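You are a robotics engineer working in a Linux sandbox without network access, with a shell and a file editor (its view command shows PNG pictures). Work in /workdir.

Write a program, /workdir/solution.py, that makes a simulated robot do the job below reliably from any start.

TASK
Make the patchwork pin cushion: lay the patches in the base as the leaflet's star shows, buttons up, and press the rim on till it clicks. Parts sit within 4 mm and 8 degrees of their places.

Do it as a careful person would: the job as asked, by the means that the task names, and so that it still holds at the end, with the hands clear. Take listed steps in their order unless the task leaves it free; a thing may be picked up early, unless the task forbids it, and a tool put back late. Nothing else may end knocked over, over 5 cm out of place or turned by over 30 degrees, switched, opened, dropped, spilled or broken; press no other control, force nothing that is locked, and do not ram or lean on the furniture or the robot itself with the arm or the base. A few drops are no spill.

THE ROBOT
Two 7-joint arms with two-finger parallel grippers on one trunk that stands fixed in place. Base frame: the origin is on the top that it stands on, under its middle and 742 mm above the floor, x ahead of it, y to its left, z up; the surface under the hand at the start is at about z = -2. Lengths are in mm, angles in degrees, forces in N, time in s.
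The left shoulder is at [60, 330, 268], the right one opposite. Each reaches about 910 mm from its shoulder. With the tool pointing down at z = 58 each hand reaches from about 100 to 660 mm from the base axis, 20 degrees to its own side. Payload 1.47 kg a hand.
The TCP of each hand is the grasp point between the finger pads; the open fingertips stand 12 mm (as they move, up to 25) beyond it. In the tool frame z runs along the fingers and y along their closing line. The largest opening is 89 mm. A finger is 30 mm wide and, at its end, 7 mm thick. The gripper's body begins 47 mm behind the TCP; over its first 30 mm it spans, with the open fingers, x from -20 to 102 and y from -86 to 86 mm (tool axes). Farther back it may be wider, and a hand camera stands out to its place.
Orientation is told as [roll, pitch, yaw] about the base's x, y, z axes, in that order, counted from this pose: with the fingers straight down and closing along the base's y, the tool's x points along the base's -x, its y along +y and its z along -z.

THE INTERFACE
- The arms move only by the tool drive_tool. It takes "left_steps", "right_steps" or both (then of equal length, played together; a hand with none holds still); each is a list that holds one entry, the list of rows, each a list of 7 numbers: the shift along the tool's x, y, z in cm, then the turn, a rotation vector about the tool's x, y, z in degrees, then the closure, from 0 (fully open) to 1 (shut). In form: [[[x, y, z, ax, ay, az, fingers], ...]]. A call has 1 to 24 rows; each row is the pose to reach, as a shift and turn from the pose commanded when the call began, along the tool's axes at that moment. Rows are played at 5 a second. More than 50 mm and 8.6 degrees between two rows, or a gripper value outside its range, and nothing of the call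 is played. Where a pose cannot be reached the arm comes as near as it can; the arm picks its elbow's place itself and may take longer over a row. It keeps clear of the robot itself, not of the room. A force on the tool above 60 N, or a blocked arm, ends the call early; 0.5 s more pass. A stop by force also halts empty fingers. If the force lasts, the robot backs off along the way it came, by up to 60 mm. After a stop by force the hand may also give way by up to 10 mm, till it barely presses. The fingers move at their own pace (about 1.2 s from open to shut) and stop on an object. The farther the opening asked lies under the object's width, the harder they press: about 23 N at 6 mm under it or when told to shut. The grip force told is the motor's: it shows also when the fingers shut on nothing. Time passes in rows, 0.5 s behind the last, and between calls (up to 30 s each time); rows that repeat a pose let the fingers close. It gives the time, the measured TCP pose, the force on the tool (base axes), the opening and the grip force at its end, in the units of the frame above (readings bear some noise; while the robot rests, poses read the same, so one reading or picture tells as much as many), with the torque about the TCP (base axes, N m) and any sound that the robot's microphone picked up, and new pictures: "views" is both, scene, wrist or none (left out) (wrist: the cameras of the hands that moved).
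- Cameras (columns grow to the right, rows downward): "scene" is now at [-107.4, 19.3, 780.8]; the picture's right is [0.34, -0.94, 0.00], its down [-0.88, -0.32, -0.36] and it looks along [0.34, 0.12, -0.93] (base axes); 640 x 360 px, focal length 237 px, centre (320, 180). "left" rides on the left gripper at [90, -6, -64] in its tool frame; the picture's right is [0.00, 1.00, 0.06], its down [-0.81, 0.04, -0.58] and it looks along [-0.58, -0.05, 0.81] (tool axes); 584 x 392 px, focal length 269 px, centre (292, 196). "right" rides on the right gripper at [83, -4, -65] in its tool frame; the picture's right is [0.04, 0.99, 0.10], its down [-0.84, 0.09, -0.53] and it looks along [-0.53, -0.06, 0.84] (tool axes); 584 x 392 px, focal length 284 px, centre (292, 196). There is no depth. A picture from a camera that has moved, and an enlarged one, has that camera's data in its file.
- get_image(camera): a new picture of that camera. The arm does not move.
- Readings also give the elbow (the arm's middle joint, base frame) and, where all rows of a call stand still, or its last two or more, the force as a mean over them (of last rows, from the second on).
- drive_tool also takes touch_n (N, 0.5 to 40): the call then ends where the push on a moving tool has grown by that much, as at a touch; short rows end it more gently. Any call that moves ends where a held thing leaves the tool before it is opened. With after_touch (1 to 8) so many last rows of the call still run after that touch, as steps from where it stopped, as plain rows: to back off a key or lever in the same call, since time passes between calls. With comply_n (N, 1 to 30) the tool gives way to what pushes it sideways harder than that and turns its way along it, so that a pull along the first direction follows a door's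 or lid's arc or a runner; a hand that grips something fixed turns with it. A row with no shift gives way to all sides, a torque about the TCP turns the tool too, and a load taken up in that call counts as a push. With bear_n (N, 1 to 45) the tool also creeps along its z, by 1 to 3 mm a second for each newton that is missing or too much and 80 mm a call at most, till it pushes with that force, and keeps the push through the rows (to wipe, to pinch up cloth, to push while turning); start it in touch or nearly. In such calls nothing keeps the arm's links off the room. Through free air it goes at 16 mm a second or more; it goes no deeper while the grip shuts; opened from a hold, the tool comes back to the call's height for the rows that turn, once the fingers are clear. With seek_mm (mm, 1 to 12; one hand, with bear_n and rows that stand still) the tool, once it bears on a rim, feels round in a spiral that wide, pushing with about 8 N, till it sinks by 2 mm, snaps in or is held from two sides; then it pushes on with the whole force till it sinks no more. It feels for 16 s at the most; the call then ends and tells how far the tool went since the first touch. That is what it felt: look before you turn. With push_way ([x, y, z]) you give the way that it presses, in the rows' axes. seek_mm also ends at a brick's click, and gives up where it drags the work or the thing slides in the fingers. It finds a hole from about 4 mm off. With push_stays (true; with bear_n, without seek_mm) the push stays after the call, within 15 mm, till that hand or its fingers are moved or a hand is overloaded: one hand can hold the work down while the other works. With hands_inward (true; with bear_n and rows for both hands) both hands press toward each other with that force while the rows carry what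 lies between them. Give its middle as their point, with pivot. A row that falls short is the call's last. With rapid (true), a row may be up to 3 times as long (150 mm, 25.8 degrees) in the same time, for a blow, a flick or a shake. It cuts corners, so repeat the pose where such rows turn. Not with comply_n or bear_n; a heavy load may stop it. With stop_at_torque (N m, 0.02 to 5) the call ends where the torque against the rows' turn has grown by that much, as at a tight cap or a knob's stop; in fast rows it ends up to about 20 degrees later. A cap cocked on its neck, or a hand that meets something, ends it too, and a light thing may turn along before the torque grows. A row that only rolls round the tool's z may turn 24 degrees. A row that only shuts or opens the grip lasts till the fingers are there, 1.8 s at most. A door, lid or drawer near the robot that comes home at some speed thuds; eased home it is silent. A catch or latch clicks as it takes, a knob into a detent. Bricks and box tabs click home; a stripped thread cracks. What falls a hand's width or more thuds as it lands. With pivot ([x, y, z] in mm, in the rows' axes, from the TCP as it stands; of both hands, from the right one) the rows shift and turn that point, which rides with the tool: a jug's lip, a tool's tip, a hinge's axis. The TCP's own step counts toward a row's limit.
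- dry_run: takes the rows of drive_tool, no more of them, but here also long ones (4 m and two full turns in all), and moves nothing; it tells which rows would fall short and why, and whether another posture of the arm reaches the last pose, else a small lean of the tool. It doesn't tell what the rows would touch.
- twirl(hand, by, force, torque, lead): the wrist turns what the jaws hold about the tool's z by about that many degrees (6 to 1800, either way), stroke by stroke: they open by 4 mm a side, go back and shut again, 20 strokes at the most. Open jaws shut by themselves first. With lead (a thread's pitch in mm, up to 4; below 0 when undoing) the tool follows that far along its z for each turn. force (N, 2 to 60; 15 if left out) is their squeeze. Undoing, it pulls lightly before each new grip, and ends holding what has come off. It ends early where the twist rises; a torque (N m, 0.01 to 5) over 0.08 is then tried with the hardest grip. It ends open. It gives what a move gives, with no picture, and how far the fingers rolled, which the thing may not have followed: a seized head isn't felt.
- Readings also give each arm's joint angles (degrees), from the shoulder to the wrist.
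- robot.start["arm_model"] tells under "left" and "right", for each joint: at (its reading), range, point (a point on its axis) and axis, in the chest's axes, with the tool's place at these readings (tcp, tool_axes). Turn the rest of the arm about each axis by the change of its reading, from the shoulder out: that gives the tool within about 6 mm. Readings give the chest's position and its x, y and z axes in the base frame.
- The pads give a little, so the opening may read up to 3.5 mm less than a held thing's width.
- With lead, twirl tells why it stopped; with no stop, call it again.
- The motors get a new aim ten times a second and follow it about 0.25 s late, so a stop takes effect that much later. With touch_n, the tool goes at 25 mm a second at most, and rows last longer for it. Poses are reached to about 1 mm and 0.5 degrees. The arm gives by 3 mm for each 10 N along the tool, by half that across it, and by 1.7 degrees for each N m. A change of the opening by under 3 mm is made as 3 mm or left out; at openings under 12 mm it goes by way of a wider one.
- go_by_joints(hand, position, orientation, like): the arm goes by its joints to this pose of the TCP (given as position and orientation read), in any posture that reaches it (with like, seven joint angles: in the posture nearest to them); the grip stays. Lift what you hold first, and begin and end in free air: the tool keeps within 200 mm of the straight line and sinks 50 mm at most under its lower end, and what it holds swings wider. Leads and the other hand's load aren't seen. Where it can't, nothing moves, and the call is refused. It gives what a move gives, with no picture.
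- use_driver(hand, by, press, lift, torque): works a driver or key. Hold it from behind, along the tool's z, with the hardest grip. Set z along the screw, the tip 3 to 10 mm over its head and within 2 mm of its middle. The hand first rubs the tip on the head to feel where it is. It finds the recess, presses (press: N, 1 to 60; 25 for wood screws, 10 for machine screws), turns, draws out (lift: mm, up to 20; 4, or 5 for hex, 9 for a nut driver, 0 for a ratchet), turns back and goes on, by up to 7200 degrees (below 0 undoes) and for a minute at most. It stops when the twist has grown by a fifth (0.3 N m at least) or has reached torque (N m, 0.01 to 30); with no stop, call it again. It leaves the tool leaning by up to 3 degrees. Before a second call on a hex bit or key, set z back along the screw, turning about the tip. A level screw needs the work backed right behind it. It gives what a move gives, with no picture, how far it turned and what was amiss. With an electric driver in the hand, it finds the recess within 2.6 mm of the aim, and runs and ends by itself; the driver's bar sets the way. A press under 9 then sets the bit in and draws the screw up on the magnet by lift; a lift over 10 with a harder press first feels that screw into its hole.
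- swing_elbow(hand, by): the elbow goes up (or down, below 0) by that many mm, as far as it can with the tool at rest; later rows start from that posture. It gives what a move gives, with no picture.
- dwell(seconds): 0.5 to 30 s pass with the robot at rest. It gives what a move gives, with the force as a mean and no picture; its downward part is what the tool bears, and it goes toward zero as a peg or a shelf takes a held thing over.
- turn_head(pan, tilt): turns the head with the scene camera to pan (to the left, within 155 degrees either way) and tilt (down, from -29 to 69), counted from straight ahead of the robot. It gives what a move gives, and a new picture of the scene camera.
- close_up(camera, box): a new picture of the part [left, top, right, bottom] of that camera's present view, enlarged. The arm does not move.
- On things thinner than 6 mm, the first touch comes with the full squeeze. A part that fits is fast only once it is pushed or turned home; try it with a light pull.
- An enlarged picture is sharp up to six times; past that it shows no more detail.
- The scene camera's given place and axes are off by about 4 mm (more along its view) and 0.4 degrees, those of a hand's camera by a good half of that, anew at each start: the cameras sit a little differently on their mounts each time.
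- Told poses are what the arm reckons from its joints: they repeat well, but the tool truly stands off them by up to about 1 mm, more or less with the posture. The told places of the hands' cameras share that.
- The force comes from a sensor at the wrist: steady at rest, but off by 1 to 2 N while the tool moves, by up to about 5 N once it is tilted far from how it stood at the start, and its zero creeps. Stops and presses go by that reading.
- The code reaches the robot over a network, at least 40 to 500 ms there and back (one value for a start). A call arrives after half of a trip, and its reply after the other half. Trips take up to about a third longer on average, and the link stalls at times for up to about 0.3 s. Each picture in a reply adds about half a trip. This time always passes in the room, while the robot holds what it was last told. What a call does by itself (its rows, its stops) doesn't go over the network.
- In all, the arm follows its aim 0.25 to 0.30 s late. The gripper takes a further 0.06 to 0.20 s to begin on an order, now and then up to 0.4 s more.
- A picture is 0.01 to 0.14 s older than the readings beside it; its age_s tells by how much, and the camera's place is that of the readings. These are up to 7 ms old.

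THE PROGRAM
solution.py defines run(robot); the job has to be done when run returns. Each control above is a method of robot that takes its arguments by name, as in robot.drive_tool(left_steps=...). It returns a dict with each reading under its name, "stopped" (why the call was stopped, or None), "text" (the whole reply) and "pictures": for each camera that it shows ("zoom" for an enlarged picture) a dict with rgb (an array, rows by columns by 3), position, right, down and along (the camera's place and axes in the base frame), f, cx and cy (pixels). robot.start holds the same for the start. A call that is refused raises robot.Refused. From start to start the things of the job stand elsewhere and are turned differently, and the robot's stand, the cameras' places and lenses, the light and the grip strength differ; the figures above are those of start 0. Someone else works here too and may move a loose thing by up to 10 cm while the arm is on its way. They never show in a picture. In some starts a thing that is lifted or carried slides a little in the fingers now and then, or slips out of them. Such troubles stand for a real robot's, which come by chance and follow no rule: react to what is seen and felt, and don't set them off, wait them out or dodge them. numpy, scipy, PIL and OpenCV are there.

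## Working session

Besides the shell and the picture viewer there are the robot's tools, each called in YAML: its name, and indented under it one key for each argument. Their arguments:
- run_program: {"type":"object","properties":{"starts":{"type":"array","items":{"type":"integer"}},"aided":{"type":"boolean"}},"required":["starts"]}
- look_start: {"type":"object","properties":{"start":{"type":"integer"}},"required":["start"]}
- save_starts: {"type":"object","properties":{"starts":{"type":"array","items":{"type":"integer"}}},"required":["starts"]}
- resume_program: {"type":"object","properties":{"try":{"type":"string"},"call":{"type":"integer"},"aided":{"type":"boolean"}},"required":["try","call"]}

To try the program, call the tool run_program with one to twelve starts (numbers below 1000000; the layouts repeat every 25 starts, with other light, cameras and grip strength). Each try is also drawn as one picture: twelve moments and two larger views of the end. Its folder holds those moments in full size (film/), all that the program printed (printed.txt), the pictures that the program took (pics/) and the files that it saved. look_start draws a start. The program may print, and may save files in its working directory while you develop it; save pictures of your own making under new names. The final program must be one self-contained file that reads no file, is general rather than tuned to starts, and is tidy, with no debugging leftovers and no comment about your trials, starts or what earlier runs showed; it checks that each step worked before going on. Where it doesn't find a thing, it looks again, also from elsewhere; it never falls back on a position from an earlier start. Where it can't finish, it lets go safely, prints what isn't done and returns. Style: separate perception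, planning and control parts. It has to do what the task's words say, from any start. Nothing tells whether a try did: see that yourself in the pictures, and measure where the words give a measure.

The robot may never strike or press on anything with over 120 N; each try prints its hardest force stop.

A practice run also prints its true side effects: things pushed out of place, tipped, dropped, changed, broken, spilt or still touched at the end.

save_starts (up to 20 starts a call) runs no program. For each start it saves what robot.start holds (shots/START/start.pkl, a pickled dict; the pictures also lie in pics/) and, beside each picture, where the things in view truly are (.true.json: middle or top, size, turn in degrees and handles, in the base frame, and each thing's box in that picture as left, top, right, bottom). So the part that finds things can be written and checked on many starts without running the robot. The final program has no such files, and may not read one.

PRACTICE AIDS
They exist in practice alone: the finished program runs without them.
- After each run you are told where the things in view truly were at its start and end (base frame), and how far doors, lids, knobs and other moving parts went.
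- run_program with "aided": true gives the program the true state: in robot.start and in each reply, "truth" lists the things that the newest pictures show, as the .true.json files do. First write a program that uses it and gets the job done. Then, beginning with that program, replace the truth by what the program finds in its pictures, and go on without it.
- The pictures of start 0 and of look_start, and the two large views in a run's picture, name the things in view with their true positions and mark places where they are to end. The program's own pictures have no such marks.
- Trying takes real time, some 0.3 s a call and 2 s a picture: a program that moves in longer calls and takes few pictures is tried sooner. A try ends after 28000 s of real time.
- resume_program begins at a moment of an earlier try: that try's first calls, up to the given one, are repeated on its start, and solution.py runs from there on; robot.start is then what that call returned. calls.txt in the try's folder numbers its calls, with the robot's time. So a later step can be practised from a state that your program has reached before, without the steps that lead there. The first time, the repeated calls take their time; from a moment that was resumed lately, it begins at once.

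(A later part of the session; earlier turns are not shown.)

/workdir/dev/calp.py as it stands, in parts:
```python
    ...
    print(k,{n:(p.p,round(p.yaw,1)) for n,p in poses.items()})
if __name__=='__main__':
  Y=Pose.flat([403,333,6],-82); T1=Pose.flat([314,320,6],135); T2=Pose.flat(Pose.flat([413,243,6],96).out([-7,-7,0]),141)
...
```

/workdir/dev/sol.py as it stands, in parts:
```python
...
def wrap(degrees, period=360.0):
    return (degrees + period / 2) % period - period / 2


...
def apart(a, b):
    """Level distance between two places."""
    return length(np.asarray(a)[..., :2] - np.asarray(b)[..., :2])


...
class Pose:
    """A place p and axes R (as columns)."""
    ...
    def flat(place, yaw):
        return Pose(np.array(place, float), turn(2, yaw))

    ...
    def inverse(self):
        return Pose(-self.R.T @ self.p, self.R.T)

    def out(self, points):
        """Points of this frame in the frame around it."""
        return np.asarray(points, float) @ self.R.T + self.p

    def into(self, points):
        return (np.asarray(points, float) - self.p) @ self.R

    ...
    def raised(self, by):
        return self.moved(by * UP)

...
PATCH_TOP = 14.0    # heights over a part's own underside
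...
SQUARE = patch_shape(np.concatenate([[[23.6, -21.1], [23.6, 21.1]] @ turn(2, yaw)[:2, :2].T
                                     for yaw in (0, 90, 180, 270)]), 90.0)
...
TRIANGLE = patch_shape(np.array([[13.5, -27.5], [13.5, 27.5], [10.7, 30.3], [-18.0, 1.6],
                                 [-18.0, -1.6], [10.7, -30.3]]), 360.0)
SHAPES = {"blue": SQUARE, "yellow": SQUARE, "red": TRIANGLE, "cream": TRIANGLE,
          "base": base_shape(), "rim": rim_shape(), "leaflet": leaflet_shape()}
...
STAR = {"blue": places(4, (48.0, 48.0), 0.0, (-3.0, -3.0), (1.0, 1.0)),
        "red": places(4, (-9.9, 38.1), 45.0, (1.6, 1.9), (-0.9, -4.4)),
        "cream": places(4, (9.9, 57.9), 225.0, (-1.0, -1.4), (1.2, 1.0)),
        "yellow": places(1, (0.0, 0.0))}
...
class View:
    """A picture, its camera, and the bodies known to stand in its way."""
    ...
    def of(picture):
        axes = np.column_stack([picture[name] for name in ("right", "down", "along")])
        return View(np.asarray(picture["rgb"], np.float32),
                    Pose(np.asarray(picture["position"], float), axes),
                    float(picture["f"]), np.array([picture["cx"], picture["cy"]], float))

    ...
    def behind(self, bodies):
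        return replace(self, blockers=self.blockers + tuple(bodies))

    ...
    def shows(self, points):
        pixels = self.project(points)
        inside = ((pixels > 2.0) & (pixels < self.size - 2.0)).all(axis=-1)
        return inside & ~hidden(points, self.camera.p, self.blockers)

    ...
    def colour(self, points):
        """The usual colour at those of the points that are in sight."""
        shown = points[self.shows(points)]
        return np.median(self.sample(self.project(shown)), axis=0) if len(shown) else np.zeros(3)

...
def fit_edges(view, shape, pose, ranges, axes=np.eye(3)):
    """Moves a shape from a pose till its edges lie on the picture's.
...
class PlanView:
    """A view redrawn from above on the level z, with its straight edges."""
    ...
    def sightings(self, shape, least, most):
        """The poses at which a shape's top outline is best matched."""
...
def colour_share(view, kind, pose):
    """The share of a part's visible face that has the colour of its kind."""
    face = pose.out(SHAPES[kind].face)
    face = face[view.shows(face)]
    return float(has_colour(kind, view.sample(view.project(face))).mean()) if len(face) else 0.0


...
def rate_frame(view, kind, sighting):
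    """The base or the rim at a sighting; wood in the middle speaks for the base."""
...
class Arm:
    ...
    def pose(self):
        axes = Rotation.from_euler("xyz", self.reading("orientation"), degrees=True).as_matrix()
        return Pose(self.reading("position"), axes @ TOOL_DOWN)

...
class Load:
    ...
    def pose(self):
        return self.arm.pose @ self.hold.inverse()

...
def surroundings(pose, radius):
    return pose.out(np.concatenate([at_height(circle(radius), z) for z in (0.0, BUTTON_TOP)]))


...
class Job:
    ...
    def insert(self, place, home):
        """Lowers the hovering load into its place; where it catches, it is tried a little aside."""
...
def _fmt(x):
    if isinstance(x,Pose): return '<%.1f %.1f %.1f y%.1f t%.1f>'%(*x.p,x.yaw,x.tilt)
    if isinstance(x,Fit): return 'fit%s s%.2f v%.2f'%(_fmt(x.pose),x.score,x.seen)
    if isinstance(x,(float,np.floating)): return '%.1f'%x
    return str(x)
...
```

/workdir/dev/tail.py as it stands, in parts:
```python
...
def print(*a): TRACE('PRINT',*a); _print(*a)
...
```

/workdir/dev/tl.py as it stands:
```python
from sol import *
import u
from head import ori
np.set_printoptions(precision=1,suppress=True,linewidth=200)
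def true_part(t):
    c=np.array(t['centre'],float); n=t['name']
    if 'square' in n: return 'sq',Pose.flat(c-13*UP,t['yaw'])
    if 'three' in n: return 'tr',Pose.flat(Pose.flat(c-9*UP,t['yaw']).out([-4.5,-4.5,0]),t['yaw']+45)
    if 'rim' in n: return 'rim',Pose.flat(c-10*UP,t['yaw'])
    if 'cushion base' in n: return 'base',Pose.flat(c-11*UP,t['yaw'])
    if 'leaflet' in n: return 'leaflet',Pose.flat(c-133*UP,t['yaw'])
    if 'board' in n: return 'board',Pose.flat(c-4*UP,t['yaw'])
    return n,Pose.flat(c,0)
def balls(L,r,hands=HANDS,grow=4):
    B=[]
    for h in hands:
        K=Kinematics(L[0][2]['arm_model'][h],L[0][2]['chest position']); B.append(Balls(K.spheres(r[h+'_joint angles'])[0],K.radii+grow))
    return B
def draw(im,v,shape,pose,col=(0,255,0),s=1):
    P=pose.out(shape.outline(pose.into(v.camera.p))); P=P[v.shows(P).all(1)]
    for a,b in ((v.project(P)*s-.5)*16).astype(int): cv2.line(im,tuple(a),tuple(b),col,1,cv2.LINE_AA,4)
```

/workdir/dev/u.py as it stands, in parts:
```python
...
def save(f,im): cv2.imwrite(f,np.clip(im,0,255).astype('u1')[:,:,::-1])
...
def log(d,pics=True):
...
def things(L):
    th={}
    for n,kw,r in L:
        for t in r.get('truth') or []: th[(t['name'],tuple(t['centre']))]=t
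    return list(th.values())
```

```bash
cd /workdir && cat dev/pic.py dev/gj.py dev/exh.py dev/ex7.py; grep -h "survey\|look_out" runs/022_start{6,7,9}/trace.txt | cut -c1-200 | head -40
```

```text
# pic.py run call... : montage of pictures of these calls
import sys; sys.path.insert(0,'/workdir/dev')
import u,cv2,numpy as np
d='/workdir/runs/'+sys.argv[1]; L=u.log(d); nc=int(sys.argv[2]); T=[]
for c in sys.argv[3:]:
    c=int(c)
    while not L[c][2].get('pictures'): c-=1
    p=list(L[c][2]['pictures'].values())[0]; im=cv2.imread(p['file']); s=560/max(im.shape[:2]); im=cv2.resize(im,None,fx=s,fy=s,interpolation=cv2.INTER_AREA)
    t=np.zeros((560,560,3),'u1'); t[:im.shape[0],:im.shape[1]]=im; cv2.putText(t,'#%d'%c,(4,16),0,0.55,(0,255,0),2); T.append((t,im.shape[0]))
H=max(h for t,h in T); T=[t[:H] for t,h in T]
while len(T)%nc: T.append(T[0]*0)
cv2.imwrite('/workdir/dev/m.png',np.vstack([np.hstack(T[i:i+nc]) for i in range(0,len(T),nc)]))
import sys; sys.path.insert(0,'/workdir/dev')
from tl import *
np.set_printoptions(precision=0,suppress=True,linewidth=200)
L=u.log('/workdir/runs/'+sys.argv[1],False); a,b=int(sys.argv[2]),int(sys.argv[3]); last={}
for i,(n,kw,r) in enumerate(L):
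    if n=='go_by_joints' and a<=i<=b:
        h=kw['hand']; A=np.array
        print(i,h,'from',A(last[h+'_position']),A(last[h+'_joint angles']),'to',A(kw['position']),A(kw['orientation']),A(kw['like']),'REFUSED' if 'refused' in r else ('dq',A(r[h+'_joint angles'])-kw['like'],'dp',A(r[h+'_position'])-kw['position'],round(r['time']-last['time'],1)))
    last.update(r)

def setup(robot):
    start=dict(robot.start); start['pictures']={h:robot.get_image(camera=h)['pictures'][h] for h in HANDS}
    class R2:
        def __getattr__(s,n): return start if n=='start' else getattr(robot,n)
    w=Worker(R2())
    B={592:(Pose.flat([592.8,-7.6,1.8],78),Pose.flat([249,-12,-7],82)),263:(Pose.flat([263,173.5,5.8],1.9),Pose.flat([602,233,-2],-87)),318:(Pose.flat([318,72,3.8],84.3),Pose.flat([660,100,-4],-96))}
    h=min(HANDS,key=lambda h:w.arms[h].pose.p[2]); base,leaf=min(B.values(),key=lambda b:abs(apart(b[0].p,w.arms[h].pose.p)-82.7))
    w.scene.leaflet=leaf; w.scene.base=base; w.scene.table=base.p[2]-8; w.scene.parts=[Part('base',base)]; w.busy={h}
    return w,base

def run(robot):
    w,base=setup(robot)
    for side,fs in ((270,(6,10,12,14,16,18,20)),(90,(6,10,12,14,16,18,20)),(270,(10,14,18,23,28,35,45)),(90,(6,10,14,18,23,28,35,45))):
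        point=base.spun(side).out((47,47,31))
        v=w.visit(w.planner.descents(w.joints,point-13*UP,50,[base.yaw+side+45,base.yaw+side+225])); arm=w.arms[v.hand]
        arm.set_opening(WIDEST)
        arm.move(v.pose.raised(-36))
        print('touch',arm.feel(v.pose.raised(-56),step=1.5),base.into(arm.pose.p),w.link.clicked)
        for f in fs:
            arm.play([arm.aim]*10,bear_n=f,push_stays=True)
            F=arm.reading('wrist_force'); T=arm.reading('wrist_torque')*1000-np.cross(-12*UP,F)
            print(f,base.into(arm.pose.p),arm.reading('orientation'),F,arm.pose.R.T@np.cross(UP,T)/F[2],arm.opening,w.link.clicked)
            if w.link.clicked: break
        arm.look()
        try: arm.move(arm.aim.raised(60))
        except Setback as s: print(s); arm.move(arm.aim.raised(40))
        print(base.into(arm.pose.p),w.link.clicked)
        if w.link.clicked: break
#16 13s survey <225.2 1.0 -3.1 y76.7 t0.0> <224.6 0.1 -1.2 y76.9 t0.0> ['rim']
#20 40s look_out [320.   0.  15.] 33 ['rim']
#22 42s look_out [ 260. -210.   15.] 23 ['rim']
#34 49s survey <225.5 1.0 -3.4 y76.7 t0.0> <224.6 0.1 -1.3 y76.9 t0.0> ['rim']
#324 499s look_out [350. 150.  15.] 34 ['rim']
#326 502s look_out [290. -90.  15.] 34 ['rim']
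#328 505s look_out [350. 210.  15.] 32 ['rim']
#340 511s survey <225.4 1.1 -3.9 y76.9 t0.0> <224.6 0.1 -1.3 y76.9 t0.0> ['rim']
#343 534s look_out [320.  60.  15.] 34 ['rim']
#346 540s look_out [80.  0. 15.] 8 ['rim']
#353 551s look_out [ 170. -330.   15.] 15 ['rim']
#365 557s survey <225.6 1.1 -4.3 y76.9 t0.0> <224.6 0.0 -1.4 y76.9 t0.0> ['rim']
#377 595s look_out [560. -30.  15.] 29 ['rim']
#16 15s survey <246.2 -71.0 -3.2 y84.2 t0.0> <244.7 -71.1 1.4 y84.6 t0.0> ['rim']
#20 47s look_out [350.   0.  15.] 32 ['rim']
#22 51s look_out [ 320. -240.   15.] 23 ['rim']
#34 58s survey <246.3 -71.3 -3.0 y84.3 t0.0> <244.6 -71.1 1.4 y84.6 t0.0> ['rim']
#328 614s look_out [350. 120.  15.] 35 ['rim']
#330 618s look_out [ 320. -120.   15.] 34 ['rim']
#332 622s look_out [350. 210.  15.] 33 ['rim']
#344 629s survey <246.2 -71.6 -2.6 y84.3 t0.0> <244.6 -71.1 1.5 y84.6 t0.0> ['rim']
#347 658s look_out [350.  30.  15.] 32 ['rim']
#350 663s look_out [80.  0. 15.] 18 ['rim']
#353 668s look_out [ 320. -120.   15.] 32 ['rim']
#365 677s survey <246.2 -71.1 -2.7 y84.6 t0.0> <244.7 -71.0 1.5 y84.6 t0.0> ['rim']
#372 712s look_out [ 290. -330.   15.] 24 ['rim']
#381 729s look_out [110. 330.  15.] 5 ['rim']
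#384 736s look_out [ 110. -300.   15.] 2 ['rim']
#396 744s survey <246.2 -71.3 -2.7 y84.4 t0.0> <244.6 -71.1 1.4 y84.6 t0.0> ['rim']
#399 773s look_out [350. 120.  15.] 35 ['rim']
#399 773s look_out [1010.    0.   15.] 0 ['rim']
#401 780s look_out [1010.  150.   15.] 2 ['rim']
#413 787s survey <246.3 -71.3 -2.6 y84.4 t0.0> <244.6 -71.1 1.4 y84.6 t0.0> ['rim']
#422 824s look_out [530.  30.  15.] 32 ['rim']
#455 873s look_out [590.   0.  15.] 28 ['rim']
#517 964s look_out [590.  30.  15.] 30 ['rim']
#556 1025s look_out [530.  30.  15.] 35 ['rim']
#595 1081s look_out [560. -30.  15.] 31 ['rim']
#617 1117s look_out [530. 120.  15.] 31 ['rim']
#619 1120s look_out [ 620. -120.   15.] 25 ['rim']
```

```bash
cd /workdir && python - <<'E'
import sys; sys.path.insert(0,'dev')
from tl import *
T=[]
for s in (6,7,9):
    L=u.log('runs/022_start%d'%s)
    i=[k for k,l in enumerate(L) if l[0]=='turn_head'][0]
    im=L[i][2]['pictures']['scene']['rgb']; T.append(cv2.resize(im,None,fx=1.6,fy=1.6)[:400])
u.save('dev/m.png',np.vstack(T))
E
```

```text
(no output)
```

View /workdir/dev/m.png

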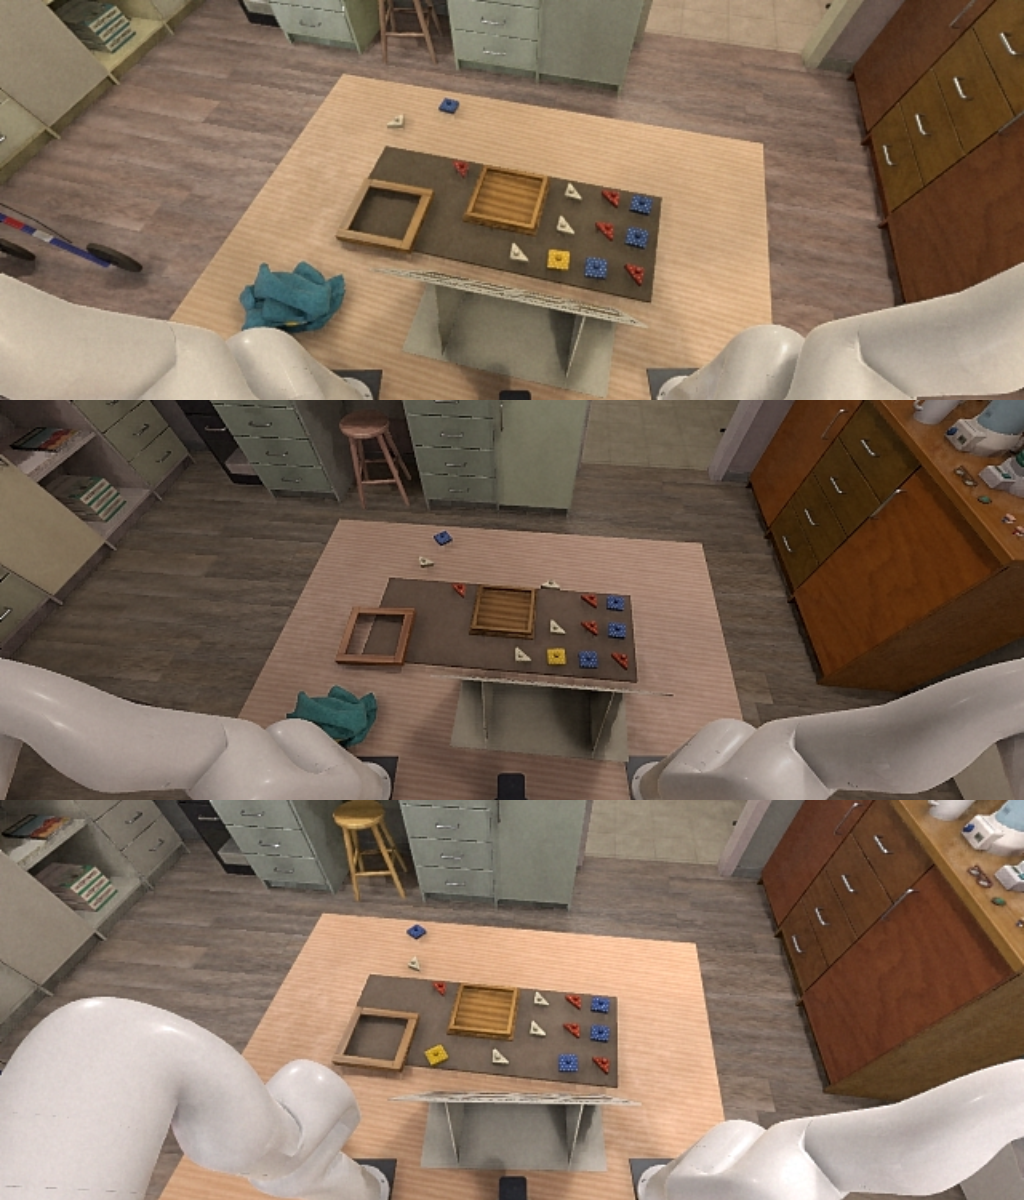

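```bash
cd /workdir && cat > /tmp/r.py <<'E'
import sys; sys.path.insert(0,'dev')
from tl import *
import sol
for s in (6,7,9,2,12,13):
    L=u.log('runs/022_start%d'%s)
    i=[k for k,l in enumerate(L) if l[0]=='turn_head'][0]
    rim=[true_part(t)[1] for t in u.things(L[:20]) if 'rim' in t['name']][0]
    print(s,sol._fmt(rim))
    for k in range(i,i+14):
        if not L[k][2].get('pictures') or L[k][1].get('camera','scene')!='scene': continue
        v=View.of(list(L[k][2]['pictures'].values())[0])
        if not v.shows(rim.p[None])[0]: continue
        v=v.behind(balls(L,L[i][2]))
        area=surroundings(rim,150)
        spans = [(area[:, axis].min() - 30.0, area[:, axis].max() + 30.0) for axis in (0, 1)]
        plan = PlanView(v, 1 + PATCH_TOP, *spans)
        for kind in ('rim','base'):
            for sg in plan.sightings(SHAPES[kind],0.4,1):
                p=rate_frame(v,kind,sg); f=fit_edges(v, SHAPES[kind], sg.pose, (6, 6, 10, 0, 0, 2))
                print(' ',k,kind,sol._fmt(sg),'col %.2f'%colour_share(v,kind,sg.pose),sol._fmt(f),'%.2f'%p.score, v.colour(sg.pose.out(SHAPES[kind].face)))
E
python /tmp/r.py
```

```text
6 <519.0 305.0 2.0 y77.0 t0.0>
  7 rim fit<525.8 307.3 -3.0 y77.5 t0.0> s0.85 v1.00 col 1.00 fit<523.2 305.4 -0.8 y77.5 t0.0> s0.84 v1.00 0.69 [166.7 132.8  88. ]
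  7 base fit<525.8 307.3 -3.0 y77.5 t0.0> s0.82 v1.00 col 1.00 fit<528.2 299.8 -2.5 y77.8 t0.0> s0.50 v1.00 0.75 [166.3 133.   88.7]
  10 rim fit<527.3 308.8 -3.0 y77.5 t0.0> s0.87 v1.00 col 1.00 fit<518.9 303.6 5.0 y77.6 t0.0> s0.79 v1.00 0.64 [168.9 133.7  86.9]
  10 base fit<527.3 307.3 -3.0 y77.5 t0.0> s0.82 v1.00 col 1.00 fit<531.6 309.4 -4.1 y77.6 t0.0> s0.38 v1.00 0.63 [168.  132.   85.7]
  14 rim fit<527.3 308.8 -3.0 y77.5 t0.0> s0.87 v1.00 col 1.00 fit<520.1 304.2 3.6 y77.6 t0.0> s0.80 v1.00 0.65 [169.3 133.   85.8]
  14 base fit<525.8 307.3 -3.0 y77.5 t0.0> s0.82 v1.00 col 1.00 fit<531.0 308.9 -3.4 y77.5 t0.0> s0.45 v1.00 0.70 [166.8 131.8  86.4]
  16 rim fit<528.8 307.3 -3.0 y77.5 t0.0> s0.65 v1.00 col 1.00 fit<522.8 305.1 0.8 y77.6 t0.0> s0.76 v0.61 0.35 [167.8 132.3  84.9]
  16 base fit<525.8 307.3 -3.0 y77.5 t0.0> s0.61 v1.00 col 1.00 fit<528.0 307.5 -0.1 y77.6 t0.0> s0.41 v0.60 0.50 [164.2 128.5  81.1]
7 <478.0 371.0 5.0 y-93.0 t0.0>
  7 rim fit<490.2 378.7 -3.0 y87.5 t0.0> s0.80 v1.00 col 1.00 fit<488.0 377.2 -1.2 y87.6 t0.0> s0.75 v1.00 0.63 [120.2  83.8  64.7]
  7 base fit<491.7 377.2 -3.0 y87.5 t0.0> s0.77 v1.00 col 1.00 fit<497.0 372.6 -14.6 y87.0 t0.0> s0.57 v1.00 0.69 [120.8  84.5  65.4]
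  10 rim fit<491.7 378.7 -3.0 y87.5 t0.0> s0.83 v1.00 col 1.00 fit<494.0 382.6 -13.0 y87.8 t0.0> s0.61 v1.00 0.66 [115.5  78.6  61.9]
  10 base fit<491.7 378.7 -3.0 y87.5 t0.0> s0.77 v1.00 col 1.00 fit<494.2 382.6 -3.7 y87.8 t0.0> s0.42 v1.00 0.66 [114.6  78.5  61.5]
  14 rim fit<490.2 378.7 -3.0 y87.5 t0.0> s0.84 v1.00 col 1.00 fit<493.6 382.3 -12.2 y87.8 t0.0> s0.62 v1.00 0.65 [117.8  81.7  61.8]
  14 base fit<491.7 378.7 -3.0 y87.5 t0.0> s0.77 v1.00 col 1.00 fit<493.3 382.7 -4.3 y87.7 t0.0> s0.40 v1.00 0.59 [113.9  77.8  60. ]
9 <467.0 360.0 1.0 y82.0 t0.0>
  6 rim fit<470.0 358.5 -3.0 y82.5 t0.0> s0.83 v1.00 col 1.00 fit<472.2 359.2 -7.3 y82.0 t0.0> s0.84 v0.93 0.64 [175.1 136.3 102.8]
  6 base fit<470.0 358.5 -3.0 y82.5 t0.0> s0.78 v1.00 col 1.00 fit<472.7 360.3 -1.0 y82.3 t0.0> s0.62 v0.94 0.83 [174.5 135.2 103.8]
  9 rim fit<470.0 360.0 -3.0 y82.5 t0.0> s0.86 v1.00 col 0.92 fit<473.4 360.6 -8.9 y82.3 t0.0> s0.80 v0.93 0.60 [173.  136.1 102. ]
  9 base fit<470.0 358.5 -3.0 y82.5 t0.0> s0.77 v1.00 col 0.95 fit<467.9 359.6 5.0 y82.1 t0.0> s0.38 v0.93 0.56 [174.3 135.3 101.1]
  13 rim fit<470.0 358.5 -3.0 y82.5 t0.0> s0.86 v1.00 col 0.95 fit<473.4 360.7 -9.0 y82.2 t0.0> s0.81 v0.93 0.61 [172.8 134.2 102. ]
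  13 base fit<470.0 358.5 -3.0 y82.5 t0.0> s0.76 v1.00 col 0.97 fit<478.4 361.7 -7.2 y82.2 t0.0> s0.42 v0.95 0.54 [174.1 134.8 103. ]
2 <515.0 272.0 1.0 y-107.0 t0.0>
  7 rim fit<517.3 268.3 -3.0 y72.5 t0.0> s0.88 v1.00 col 1.00 fit<516.8 267.9 -4.3 y72.9 t0.0> s0.82 v1.00 0.87 [138.3  99.5  57.4]
  7 base fit<517.3 268.3 -3.0 y72.5 t0.0> s0.85 v1.00 col 1.00 fit<511.1 273.5 -2.7 y73.0 t0.0> s0.60 v1.00 0.65 [138.9 100.5  59.4]
  9 rim fit<517.3 268.3 -3.0 y72.5 t0.0> s0.90 v1.00 col 1.00 fit<516.1 267.6 -2.9 y73.0 t0.0> s0.83 v1.00 0.88 [137.2 102.5  62.4]
  9 base fit<518.8 268.3 -3.0 y72.5 t0.0> s0.85 v1.00 col 1.00 fit<515.3 269.6 4.0 y72.9 t0.0> s0.41 v1.00 0.46 [133.7  97.9  60.8]
  14 rim fit<517.3 268.3 -3.0 y72.5 t0.0> s0.90 v1.00 col 1.00 fit<516.4 267.7 -3.2 y73.0 t0.0> s0.84 v1.00 0.89 [136.3  98.6  60.5]
  14 base fit<518.8 268.3 -3.0 y72.5 t0.0> s0.85 v1.00 col 1.00 fit<518.5 268.8 3.4 y73.0 t0.0> s0.44 v1.00 0.49 [133.   97.5  60.4]
  16 rim fit<518.8 268.3 -3.0 y72.5 t0.0> s0.66 v1.00 col 1.00 fit<517.7 268.0 -4.5 y73.0 t0.0> s0.83 v0.55 0.51 [151.3 110.9  60.8]
  16 base fit<517.3 268.3 -3.0 y72.5 t0.0> s0.63 v1.00 col 1.00 fit<516.0 269.9 3.1 y72.8 t0.0> s0.41 v0.56 0.28 [151.1 110.4  59.8]
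12 <523.0 335.0 4.0 y-78.0 t0.0>
  7 rim fit<530.8 341.3 -3.0 y15.0 t0.0> s0.80 v1.00 col 0.91 fit<527.9 340.9 -2.0 y14.0 t0.0> s0.76 v1.00 0.61 [153.8 127.2 100.4]
  7 base fit<530.8 339.8 -3.0 y15.0 t0.0> s0.76 v1.00 col 0.80 fit<532.8 342.9 -0.2 y15.0 t0.0> s0.59 v1.00 0.84 [154.5 128.8 104.1]
  10 rim fit<530.8 341.3 -3.0 y15.0 t0.0> s0.83 v1.00 col 0.86 fit<533.7 343.0 -8.4 y12.3 t0.0> s0.55 v1.00 0.40 [152.3 126.4 101.3]
  10 base fit<532.3 339.8 -3.0 y15.0 t0.0> s0.74 v1.00 col 0.80 fit<535.3 343.9 -2.4 y16.0 t0.0> s0.33 v1.00 0.57 [149.5 122.2  99.9]
  14 rim fit<530.8 341.3 -3.0 y15.0 t0.0> s0.82 v1.00 col 0.88 fit<532.2 342.3 -7.1 y12.6 t0.0> s0.60 v1.00 0.45 [152.5 126.1 101.6]
  14 base fit<532.3 339.8 -3.0 y15.0 t0.0> s0.75 v1.00 col 0.84 fit<528.7 343.6 -17.0 y15.7 t0.0> s0.38 v1.00 0.62 [149.8 122.9  99. ]
  16 rim fit<533.8 341.3 -3.0 y15.0 t0.0> s0.66 v1.00 col 1.00 fit<534.7 343.1 -8.9 y12.5 t0.0> s0.63 v0.61 0.24 [152.  122.9  94.7]
  16 base fit<536.8 321.8 -3.0 y15.0 t0.0> s0.60 v1.00 col 0.56 fit<540.9 324.8 -4.3 y12.9 t0.0> s0.42 v0.61 0.51 [97.8 86.8 64.3]
13 <508.0 250.0 6.0 y-5.0 t0.0>
  7 rim fit<516.1 252.1 -3.0 y85.0 t0.0> s0.86 v1.00 col 1.00 fit<513.9 251.2 -2.1 y84.4 t0.0> s0.82 v1.00 0.87 [142.6 101.2  67.9]
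  7 base fit<516.1 253.6 -3.0 y85.0 t0.0> s0.83 v1.00 col 1.00 fit<516.6 252.9 2.3 y84.5 t0.0> s0.63 v1.00 0.68 [136.1  97.   66.8]
  10 rim fit<516.1 252.1 -3.0 y85.0 t0.0> s0.90 v1.00 col 1.00 fit<511.0 250.5 2.4 y84.4 t0.0> s0.84 v1.00 0.89 [143.  101.8  68. ]
  10 base fit<516.1 253.6 -3.0 y85.0 t0.0> s0.84 v1.00 col 1.00 fit<523.6 254.7 -6.5 y84.4 t0.0> s0.40 v1.00 0.45 [137.1  98.1  67.7]
  14 rim fit<516.1 252.1 -3.0 y85.0 t0.0> s0.90 v1.00 col 1.00 fit<511.6 250.7 1.7 y84.4 t0.0> s0.84 v1.00 0.89 [143.4 102.5  67.7]
  14 base fit<516.1 253.6 -3.0 y85.0 t0.0> s0.84 v1.00 col 1.00 fit<507.4 251.3 11.8 y84.5 t0.0> s0.45 v1.00 0.50 [137.7  97.8  67.7]
  16 rim fit<517.6 252.1 -3.0 y85.0 t0.0> s0.65 v1.00 col 1.00 fit<512.3 250.9 1.0 y84.5 t0.0> s0.82 v0.55 0.51 [134.   92.2  60.1]
  16 base fit<516.1 252.1 -3.0 y85.0 t0.0> s0.62 v1.00 col 1.00 fit<509.8 251.4 11.1 y84.5 t0.0> s0.45 v0.57 0.31 [130.7  89.4  57.3]
```

```bash
cd /workdir && cat > dev/ev.py <<'E'
# ev.py runs... : final true offsets from the aided log
import sys,glob; sys.path.insert(0,'/workdir/dev')
from tl import *
def offsets(tr,base=None):
    P=[true_part(t) for t in tr]
    sq=[p for k,p in P if k=='sq']
    fr=[p for k,p in P if k=='base'] or [p.raised(-9) for k,p in P if k=='rim' and min(apart(p.p,q.p) for q in sq)<20]
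    if not fr: return None
    base=fr[0]; out={}
    for kind in STAR:
        out[kind]=[]
        for pl in STAR[kind]:
            c=[base.inverse()@p for k,p in P if k==('sq' if SHAPES[kind] is SQUARE else 'tr')]
            if not c: continue
            m=[6.36,0,0] if SHAPES[kind] is TRIANGLE else [0,0,0]
            b=min(c,key=lambda p:apart(p.p,pl.home.p))
            if apart(b.p,pl.home.p)>15: continue
            q=Pose.flat([0,0,0],90*STAR[kind].index(pl))
            out[kind].append([*q.into(b.out(m)-pl.home.out(m)),wrap(b.yaw-pl.home.yaw,SHAPES[kind].period)])
    return out
if __name__=='__main__':
    A={k:[] for k in STAR}
    for a in sys.argv[1:]:
        for d in sorted(glob.glob('/workdir/runs/'+a+'*')):
            L=u.log(d,False)
            for i in range(len(L)-1,0,-1):
                tr=L[i][2].get('truth')
                o=tr and sum('patch' in t['name'] for t in tr)>=13 and offsets(tr)
                if o: break
            if not o: continue
            print(d[14:],i,' | '.join(k[0]+' '+' '.join('(%.0f %.0f%s %.0f°)'%(v[0],v[1],'' if abs(v[2])<2 else ' Z%.0f'%v[2],v[3]) for v in o[k]) for k in o),'MAX %.1f'%max(np.hypot(v[0],v[1]) for k in o for v in o[k]))
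            for k in o: A[k]+=o[k]
    for k in A: print(k,np.mean(A[k],0),np.std(A[k],0))
E
python dev/ev.py 022 018
```

```text
022_start1 335 b (2 0 -1°) (1 1 -1°) (1 1 -1°) (2 0 0°) | r (0 0 0°) (-1 0 0°) (-2 1 0°) (-1 1 -0°) | c (3 -1 -1°) (3 -1 -2°) (1 1 -1°) (3 1 0°) | y (-0 -1 -1°) MAX 3.3
022_start10 377 b (0 1 0°) (0 -0 0°) (0 1 0°) (-1 2 0°) | r (-1 1 1°) (-2 0 1°) (-2 -1 1°) (-1 1 0°) | c (1 1 0°) (2 -0 0°) (2 -0 0°) (1 1 0°) | y (0 -1 1°) MAX 2.4
022_start11 704 b (-0 1 0°) (-0 1 0°) (0 2 0°) (1 1 0°) | r (-0 -0 0°) (-2 -0 0°) (-3 1 0°) (-2 1 0°) | c (1 0 0°) (1 -0 0°) (1 2 0°) (2 1 0°) | y (-1 -0 0°) MAX 3.0
022_start12 1131 b (0 1 0°) (-7 2 0°) (1 1 0°) (0 1 0°) | r (-1 -5 1°) (-3 -2 0°) (-2 2 1°) (-0 1 0°) | c (2 1 0°) (-6 2 0°) (2 1 0°) (1 1 0°) | y (0 -3 0°) MAX 7.1
022_start13 1108 b (0 0 -1°) (1 0 0°) (0 0 -1°) (1 1 0°) | r (-0 2 0°) (1 -5 Z8 0°) (-2 -0 0°) (-2 -0 -2°) | c (2 1 -1°) (1 1 -1°) (1 -0 -2°) (2 2 0°) | y (0 0 -2°) MAX 5.0
022_start15 260 b (0 1 -1°) (1 1 0°) (1 1 0°) (1 1 0°) | r (-1 -4 -2°) (-2 -3 -1°) (-1 -5 0°) (-2 -4 0°) | c (1 0 -1°) (2 1 0°) (2 1 0°) | y  MAX 5.0
022_start2 369 b (1 1 -0°) (1 1 0°) (1 0 0°) (1 0 0°) | r (-3 1 0°) (-2 2 0°) (-1 1 0°) (-3 1 0°) | c (1 1 0°) (2 1 0°) (3 0 -1°) (1 1 0°) | y (0 0 0°) MAX 2.8
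022_start4 454 b (-1 2 0°) (0 1 0°) (1 1 0°) (0 1 0°) | r (-3 1 0°) (-1 1 1°) (-1 1 1°) (-2 0 1°) | c (1 -2 -1°) (0 1 1°) (2 1 0°) (2 0 0°) | y (-0 -1 1°) MAX 3.3
022_start6 548 b (2 0 0°) (1 0 0°) (-0 -0 -3°) (1 1 -1°) | r (-0 1 -1°) (-3 -5 -3°) (-2 1 -1°) (-2 4 -3°) | c (3 0 -1°) (3 1 0°) (2 -0 -3°) (2 -0 -3°) | y (4 -0 -3°) MAX 6.2
022_start7 1678 b (-1 0 0°) (0 1 0°) (1 1 0°) (1 0 0°) | r (-2 1 1°) (-1 2 2°) (-2 -3 0°) (-1 -4 1°) | c (-1 1 1°) (2 2 0°) (3 2 0°) (2 1 0°) | y (-3 3 1°) MAX 4.2
022_start8 521 b (0 1 0°) (1 -0 -1°) (0 -0 -1°) (0 1 -1°) | r (-2 1 0°) (-1 1 0°) (-2 1 0°) (-1 2 0°) | c (2 0 -2°) (1 1 0°) (2 0 -1°) (2 1 -1°) | y (1 -0 0°) MAX 2.5
022_start9 1186 b (1 1 -1°) (1 0 0°) (1 -1 0°) (-1 0 0°) | r (0 1 0°) (-1 -0 0°) (-2 1 0°) (-2 -0 0°) | c (1 1 2°) (3 0 -1°) (1 -1 1°) (0 -0 0°) | y (1 1 0°) MAX 3.2
018_start0 380 b (1 0 0°) (1 0 0°) (1 0 -1°) (-0 0 0°) | r (-0 2 0°) (-1 -0 0°) (-2 2 0°) (-1 3 0°) | c (2 1 1°) (2 0 0°) (1 1 0°) (1 1 0°) | y (-1 0 0°) MAX 2.8Traceback (most recent call last):
  File "/workdir/dev/ev.py", line 31, in <module>
    print(d[14:],i,' | '.join(k[0]+' '+' '.join('(%.0f %.0f%s %.0f°)'%(v[0],v[1],'' if abs(v[2])<2 else ' Z%.0f'%v[2],v[3]) for v in o[k]) for k in o),'MAX %.1f'%max(np.hypot(v[0],v[1]) for k in o for v in o[k]))
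                                                                                                                                                                  ~~~^^^^^^^^^^^^^^^^^^^^^^^^^^^^^^^^^^^^^^^^^^^^^^
ValueError: max() iterable argument is empty
```

```bash
cd /workdir && for s in 9 11; do echo == $s; grep -v "plainly\|laid\|look_out\|survey\|levels" runs/022_start$s/trace.txt | grep -A45 -m1 "inspect rim" | cut -c1-170; done
```

```text
== 9
#813 1767s inspect rim <471.2 339.9 -9.8 y82.2 t0.0> fit<467.3 360.1 -0.5 y82.4 t0.4> s0.69 v0.43
#813 1767s PRINT Setback: the rim lies otherwise than planned for
#816 1772s base fit<563.5 79.0 1.2 y82.9 t0.0> s0.74 v0.56 <0.1 -0.1 0.4 y0.3 t0.0>
#818 1775s inspect rim <467.3 360.1 -0.5 y82.4 t0.4> fit<467.5 360.5 0.4 y82.2 t0.4> s0.75 v0.49
#821 1782s gripped 22.0 21.5 <468.2 360.4 0.4 y82.2 t0.4>
#824 1788s load fit<534.5 121.4 71.9 y83.4 t0.5> s0.65 v0.28 <3.0 -0.1 1.9 y0.3 t0.6>
#825 1788s base fit<563.2 78.8 0.9 y82.9 t0.0> s0.76 v0.29 <-0.3 0.2 -0.3 y-0.0 t0.0>
#827 1792s load fit<562.9 80.2 33.7 y83.0 t0.1> s0.75 v0.28 <1.4 -0.0 1.8 y-0.0 t0.2>
#829 1797s lower <0.1 -0.3 14.2 y0.1 t0.4> [-0.9  0.2  1.5]
#832 1800s load fit<563.3 80.7 31.8 y83.0 t0.3> s0.75 v0.28 <0.2 -0.1 0.4 y0.0 t0.1>
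#834 1804s lower <0.2 -0.0 15.2 y0.1 t0.2> [-0.6  0.3  1. ]
#837 1806s load fit<563.1 77.1 31.2 y82.9 t0.2> s0.75 v0.28 <0.1 0.1 -0.6 y0.0 t0.1>
#839 1810s lower <0.1 -0.0 14.3 y0.0 t0.1> [-0.5 -0.2  1.4]
#842 1813s load fit<561.8 78.8 31.8 y82.4 t0.2> s0.76 v0.28 <-0.3 0.0 0.2 y-0.1 t0.0>
#844 1817s lower <-0.8 -0.1 14.1 y-0.5 t0.3> [-0.7 -0.1  0.6]
#847 1820s load fit<564.0 79.1 31.5 y83.3 t0.4> s0.74 v0.28 <0.4 0.1 0.4 y0.1 t0.2>
#849 1824s lower <1.1 0.1 15.4 y0.5 t0.5> [-0.2  0.6  0.6]
#852 1827s load fit<561.4 78.5 31.0 y82.9 t0.2> s0.80 v0.25 <0.7 0.2 -0.1 y-0.0 t0.2>
#854 1831s lower <0.3 -0.2 14.3 y0.1 t0.1> [-0.8  0.3  1. ]
#857 1834s load fit<564.1 78.0 32.0 y82.4 t0.1> s0.76 v0.25 <-0.3 -0.2 0.2 y0.0 t0.1>
#859 1838s lower <-1.4 0.2 14.1 y-0.5 t0.3> [-0.9  0.2  1. ]
#860 1839s PRINT Setback: the rim does not go into its place
#865 1852s lower <-0.2 -0.6 3.9 y-0.1 t0.3> [-1.4 -0.1  1.8]
#869 1857s base fit<563.1 78.9 1.3 y82.9 t0.0> s0.74 v0.56 <0.2 0.2 0.4 y0.0 t0.0>
#872 1864s inspect rim <468.1 360.3 4.3 y82.1 t0.1> fit<468.0 355.2 0.4 y82.0 t0.2> s0.76 v0.58
#875 1871s gripped 22.0 21.9 <467.7 355.2 0.4 y82.0 t0.2>
#878 1877s load fit<533.6 120.7 73.0 y82.9 t0.3> s0.73 v0.22 <3.6 0.3 3.4 y0.3 t0.4>
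#879 1877s base fit<563.1 78.9 1.1 y82.9 t0.0> s0.76 v0.29 <-0.0 -0.0 -0.2 y-0.0 t0.0>
#881 1881s load fit<563.1 79.8 33.2 y83.0 t0.2> s0.75 v0.28 <1.2 -0.3 0.5 y0.0 t0.2>
#883 1886s lower <0.6 -0.2 13.8 y0.2 t0.4> [-0.6  0.3  1.8]
#886 1889s load fit<562.8 80.1 31.4 y83.0 t0.6> s0.76 v0.28 <0.1 0.0 -0.0 y-0.1 t0.0>
#888 1893s lower <0.4 -0.4 14.3 y0.2 t0.1> [-0.7  0.5  0.3]
#891 1896s load fit<562.2 76.3 31.9 y82.6 t0.2> s0.76 v0.25 <0.3 0.1 0.6 y0.1 t0.1>
#893 1900s lower <-0.5 0.9 14.8 y-0.2 t0.1> [-0.6  0.4  0.7]
#896 1902s load fit<561.9 78.9 30.9 y82.6 t0.5> s0.80 v0.25 <0.2 0.2 -0.2 y0.0 t0.1>
#898 1906s lower <-0.7 -0.2 14.2 y-0.3 t0.1> [-1.  -0.1  0. ]
#901 1909s load fit<564.7 78.8 32.0 y83.2 t0.1> s0.74 v0.28 <-0.2 -0.3 0.4 y0.0 t0.3>
#903 1913s lower <1.2 -0.5 14.5 y0.5 t0.1> [-0.7  0.4  1. ]
#906 1916s load fit<561.0 78.0 31.8 y82.6 t0.6> s0.79 v0.25 <0.3 0.3 -0.3 y0.0 t0.0>
#908 1920s lower <0.2 0.1 13.9 y-0.1 t0.1> [-0.4  0.3  1. ]
#911 1923s load fit<564.6 78.7 32.6 y82.8 t0.3> s0.73 v0.25 <-0.2 -0.2 0.5 y-0.0 t0.2>
#913 1928s lower <-0.3 -0.1 14.7 y0.1 t0.1> [-0.8  0.   1.8]
#914 1929s PRINT Setback: the rim does not go into its place
#919 1943s lower <0.2 0.1 4.8 y0.1 t0.1> [-0.6  0.1  0.1]
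#923 1949s base fit<563.4 79.0 1.2 y82.9 t0.0> s0.74 v0.56 <0.1 -0.2 0.0 y0.0 t0.0>
#926 1955s inspect rim <467.9 355.4 5.1 y82.1 t0.2> fit<467.9 350.7 0.6 y82.0 t0.1> s0.78 v0.59
== 11
#378 605s inspect rim <756.4 -1.6 -10.2 y80.5 t0.0> fit<755.8 5.2 -0.2 y80.6 t0.6> s0.76 v0.57
#381 611s gripped 22.0 28.3 <755.8 5.2 -0.2 y80.6 t0.6>
#384 617s load fit<589.7 -226.1 66.8 y-59.8 t2.0> s0.70 v0.36 <-0.5 0.4 -2.7 y-0.2 t1.9>
#385 617s base fit<542.5 -215.7 1.0 y30.3 t0.0> s0.73 v0.46 <-0.7 -1.0 0.9 y0.0 t0.0>
#387 620s load fit<542.1 -215.8 31.8 y-60.0 t0.8> s0.71 v0.32 <0.4 -0.2 -0.5 y-0.2 t0.5>
#389 624s lower <-0.1 0.6 8.4 y-0.3 t0.3> [ 0.7 -0.2  0.6]
#392 626s load fit<543.5 -214.7 32.0 y-59.5 t0.3> s0.70 v0.36 <-0.3 -0.0 0.1 y-0.1 t0.1>
#394 630s lower <0.4 -0.6 9.3 y0.0 t0.2> [-0.2 -0.4  0.6]
#397 632s load fit<540.8 -216.6 32.3 y-59.5 t0.4> s0.70 v0.32 <-0.4 0.1 -0.2 y0.1 t0.1>
#399 636s lower <-0.7 1.0 11.2 y0.1 t0.5> [0.6 0.1 0.3]
#402 638s load fit<542.9 -215.3 32.1 y-59.4 t0.5> s0.74 v0.33 <0.5 -0.0 0.6 y0.1 t0.2>
#404 642s lower <0.5 -0.2 10.6 y0.3 t0.3> [ 0.8  0.  -0.5]
#407 644s load fit<542.0 -217.2 32.8 y-59.9 t0.1> s0.71 v0.33 <0.5 0.1 0.1 y-0.1 t0.1>
#409 648s lower <-0.4 -0.0 11.5 y-0.2 t0.1> [0.5 0.  0.4]
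#412 650s load fit<540.7 -214.9 32.2 y-59.8 t0.1> s0.71 v0.36 <-0.5 -0.2 -0.3 y0.1 t0.1>
#414 654s lower <-0.6 -0.3 11.2 y-0.1 t0.2> [ 0.3 -0.3 -0.1]
#417 656s load fit<544.3 -217.3 32.5 y-59.6 t0.3> s0.72 v0.33 <-0.1 0.1 0.4 y-0.1 t0.0>
#419 660s lower <0.3 -0.6 12.0 y-0.1 t0.2> [0.5 0.3 0.2]
#420 661s PRINT Setback: the rim does not go into its place
#425 673s lower <-0.7 -0.2 8.6 y-0.3 t0.4> [ 0.3 -0.7 -0.6]
#426 675s PRINT Setback: a spot that looked bare is not
#428 677s PRINT Setback: the rim slipped out of the fingers
#430 680s base fit<542.2 -214.4 0.2 y30.3 t0.0> s0.71 v0.43 <0.3 1.3 -0.9 y0.0 t0.0>
#452 728s inspect rim <761.2 -2.0 -10.7 y80.4 t0.0> fit<759.9 3.4 -0.6 y80.9 t0.4> s0.74 v0.55
#455 735s gripped 22.0 27.7 <760.0 3.4 -0.6 y80.9 t0.4>
#458 741s load fit<590.3 -229.1 70.8 y-59.7 t0.5> s0.71 v0.32 <2.4 0.3 1.8 y-0.2 t0.4>
#459 741s base fit<542.3 -215.4 1.2 y30.3 t0.0> s0.72 v0.43 <-0.4 -0.9 1.0 y0.0 t0.0>
#461 744s load fit<543.8 -219.3 33.9 y-59.4 t0.3> s0.74 v0.33 <4.2 -0.5 2.2 y0.3 t0.3>
#463 747s lower <0.1 0.1 12.1 y-0.3 t0.2> [ 0.2 -0.2 -0.4]
#466 749s load fit<543.7 -214.7 31.9 y-59.4 t0.3> s0.77 v0.32 <0.7 -0.1 0.6 y0.1 t0.2>
#468 753s lower <0.2 -0.2 13.3 y0.3 t0.4> [ 0.5 -0.3 -0.4]
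#471 755s load fit<541.0 -215.1 31.7 y-59.9 t0.4> s0.77 v0.30 <-0.6 -0.1 -0.2 y-0.1 t0.1>
#473 759s lower <-0.4 -0.1 12.6 y0.2 t0.3> [ 0.3 -0.3  0.2]
#476 761s load fit<542.4 -213.6 32.9 y-59.9 t0.2> s0.77 v0.32 <0.6 -0.1 0.7 y0.1 t0.2>
#478 764s lower <0.0 0.5 13.0 y-0.2 t0.3> [ 0.4 -0.1 -0.1]
#481 767s load fit<542.2 -216.4 31.7 y-59.9 t0.4> s0.81 v0.28 <-0.0 0.4 0.5 y-0.0 t0.2>
#483 770s lower <-0.5 -0.2 13.1 y-0.2 t0.1> [ 0.1 -0.1  0.5]
#486 772s load fit<540.5 -214.5 31.1 y-59.7 t0.4> s0.78 v0.30 <-0.4 -0.6 -0.3 y-0.1 t0.2>
#488 776s lower <-0.2 0.5 12.3 y0.3 t0.3> [ 0.  -0.2  0.5]
#491 778s load fit<543.6 -217.0 33.9 y-59.8 t0.5> s0.79 v0.32 <0.5 0.2 1.2 y0.1 t0.4>
#493 782s lower <1.0 -0.7 11.0 y-0.2 t0.6> [ 0.4 -0.2 -0.3]
#494 783s PRINT Setback: the rim does not go into its place
#499 795s lower <-0.4 0.2 4.3 y-0.1 t0.2> [ 0.6 -0.4  0.3]
#503 801s base fit<542.2 -214.8 -0.2 y30.3 t0.0> s0.71 v0.41 <0.2 0.6 -1.4 y-0.0 t0.0>
#505 803s base fit<541.9 -214.8 -0.1 y30.3 t0.0> s0.70 v0.42 <-0.2 0.1 0.0 y-0.0 t0.0>
#508 808s inspect rim <759.6 3.1 3.7 y80.8 t0.5> fit<758.3 -2.0 -0.0 y80.5 t0.6> s0.76 v0.59
```

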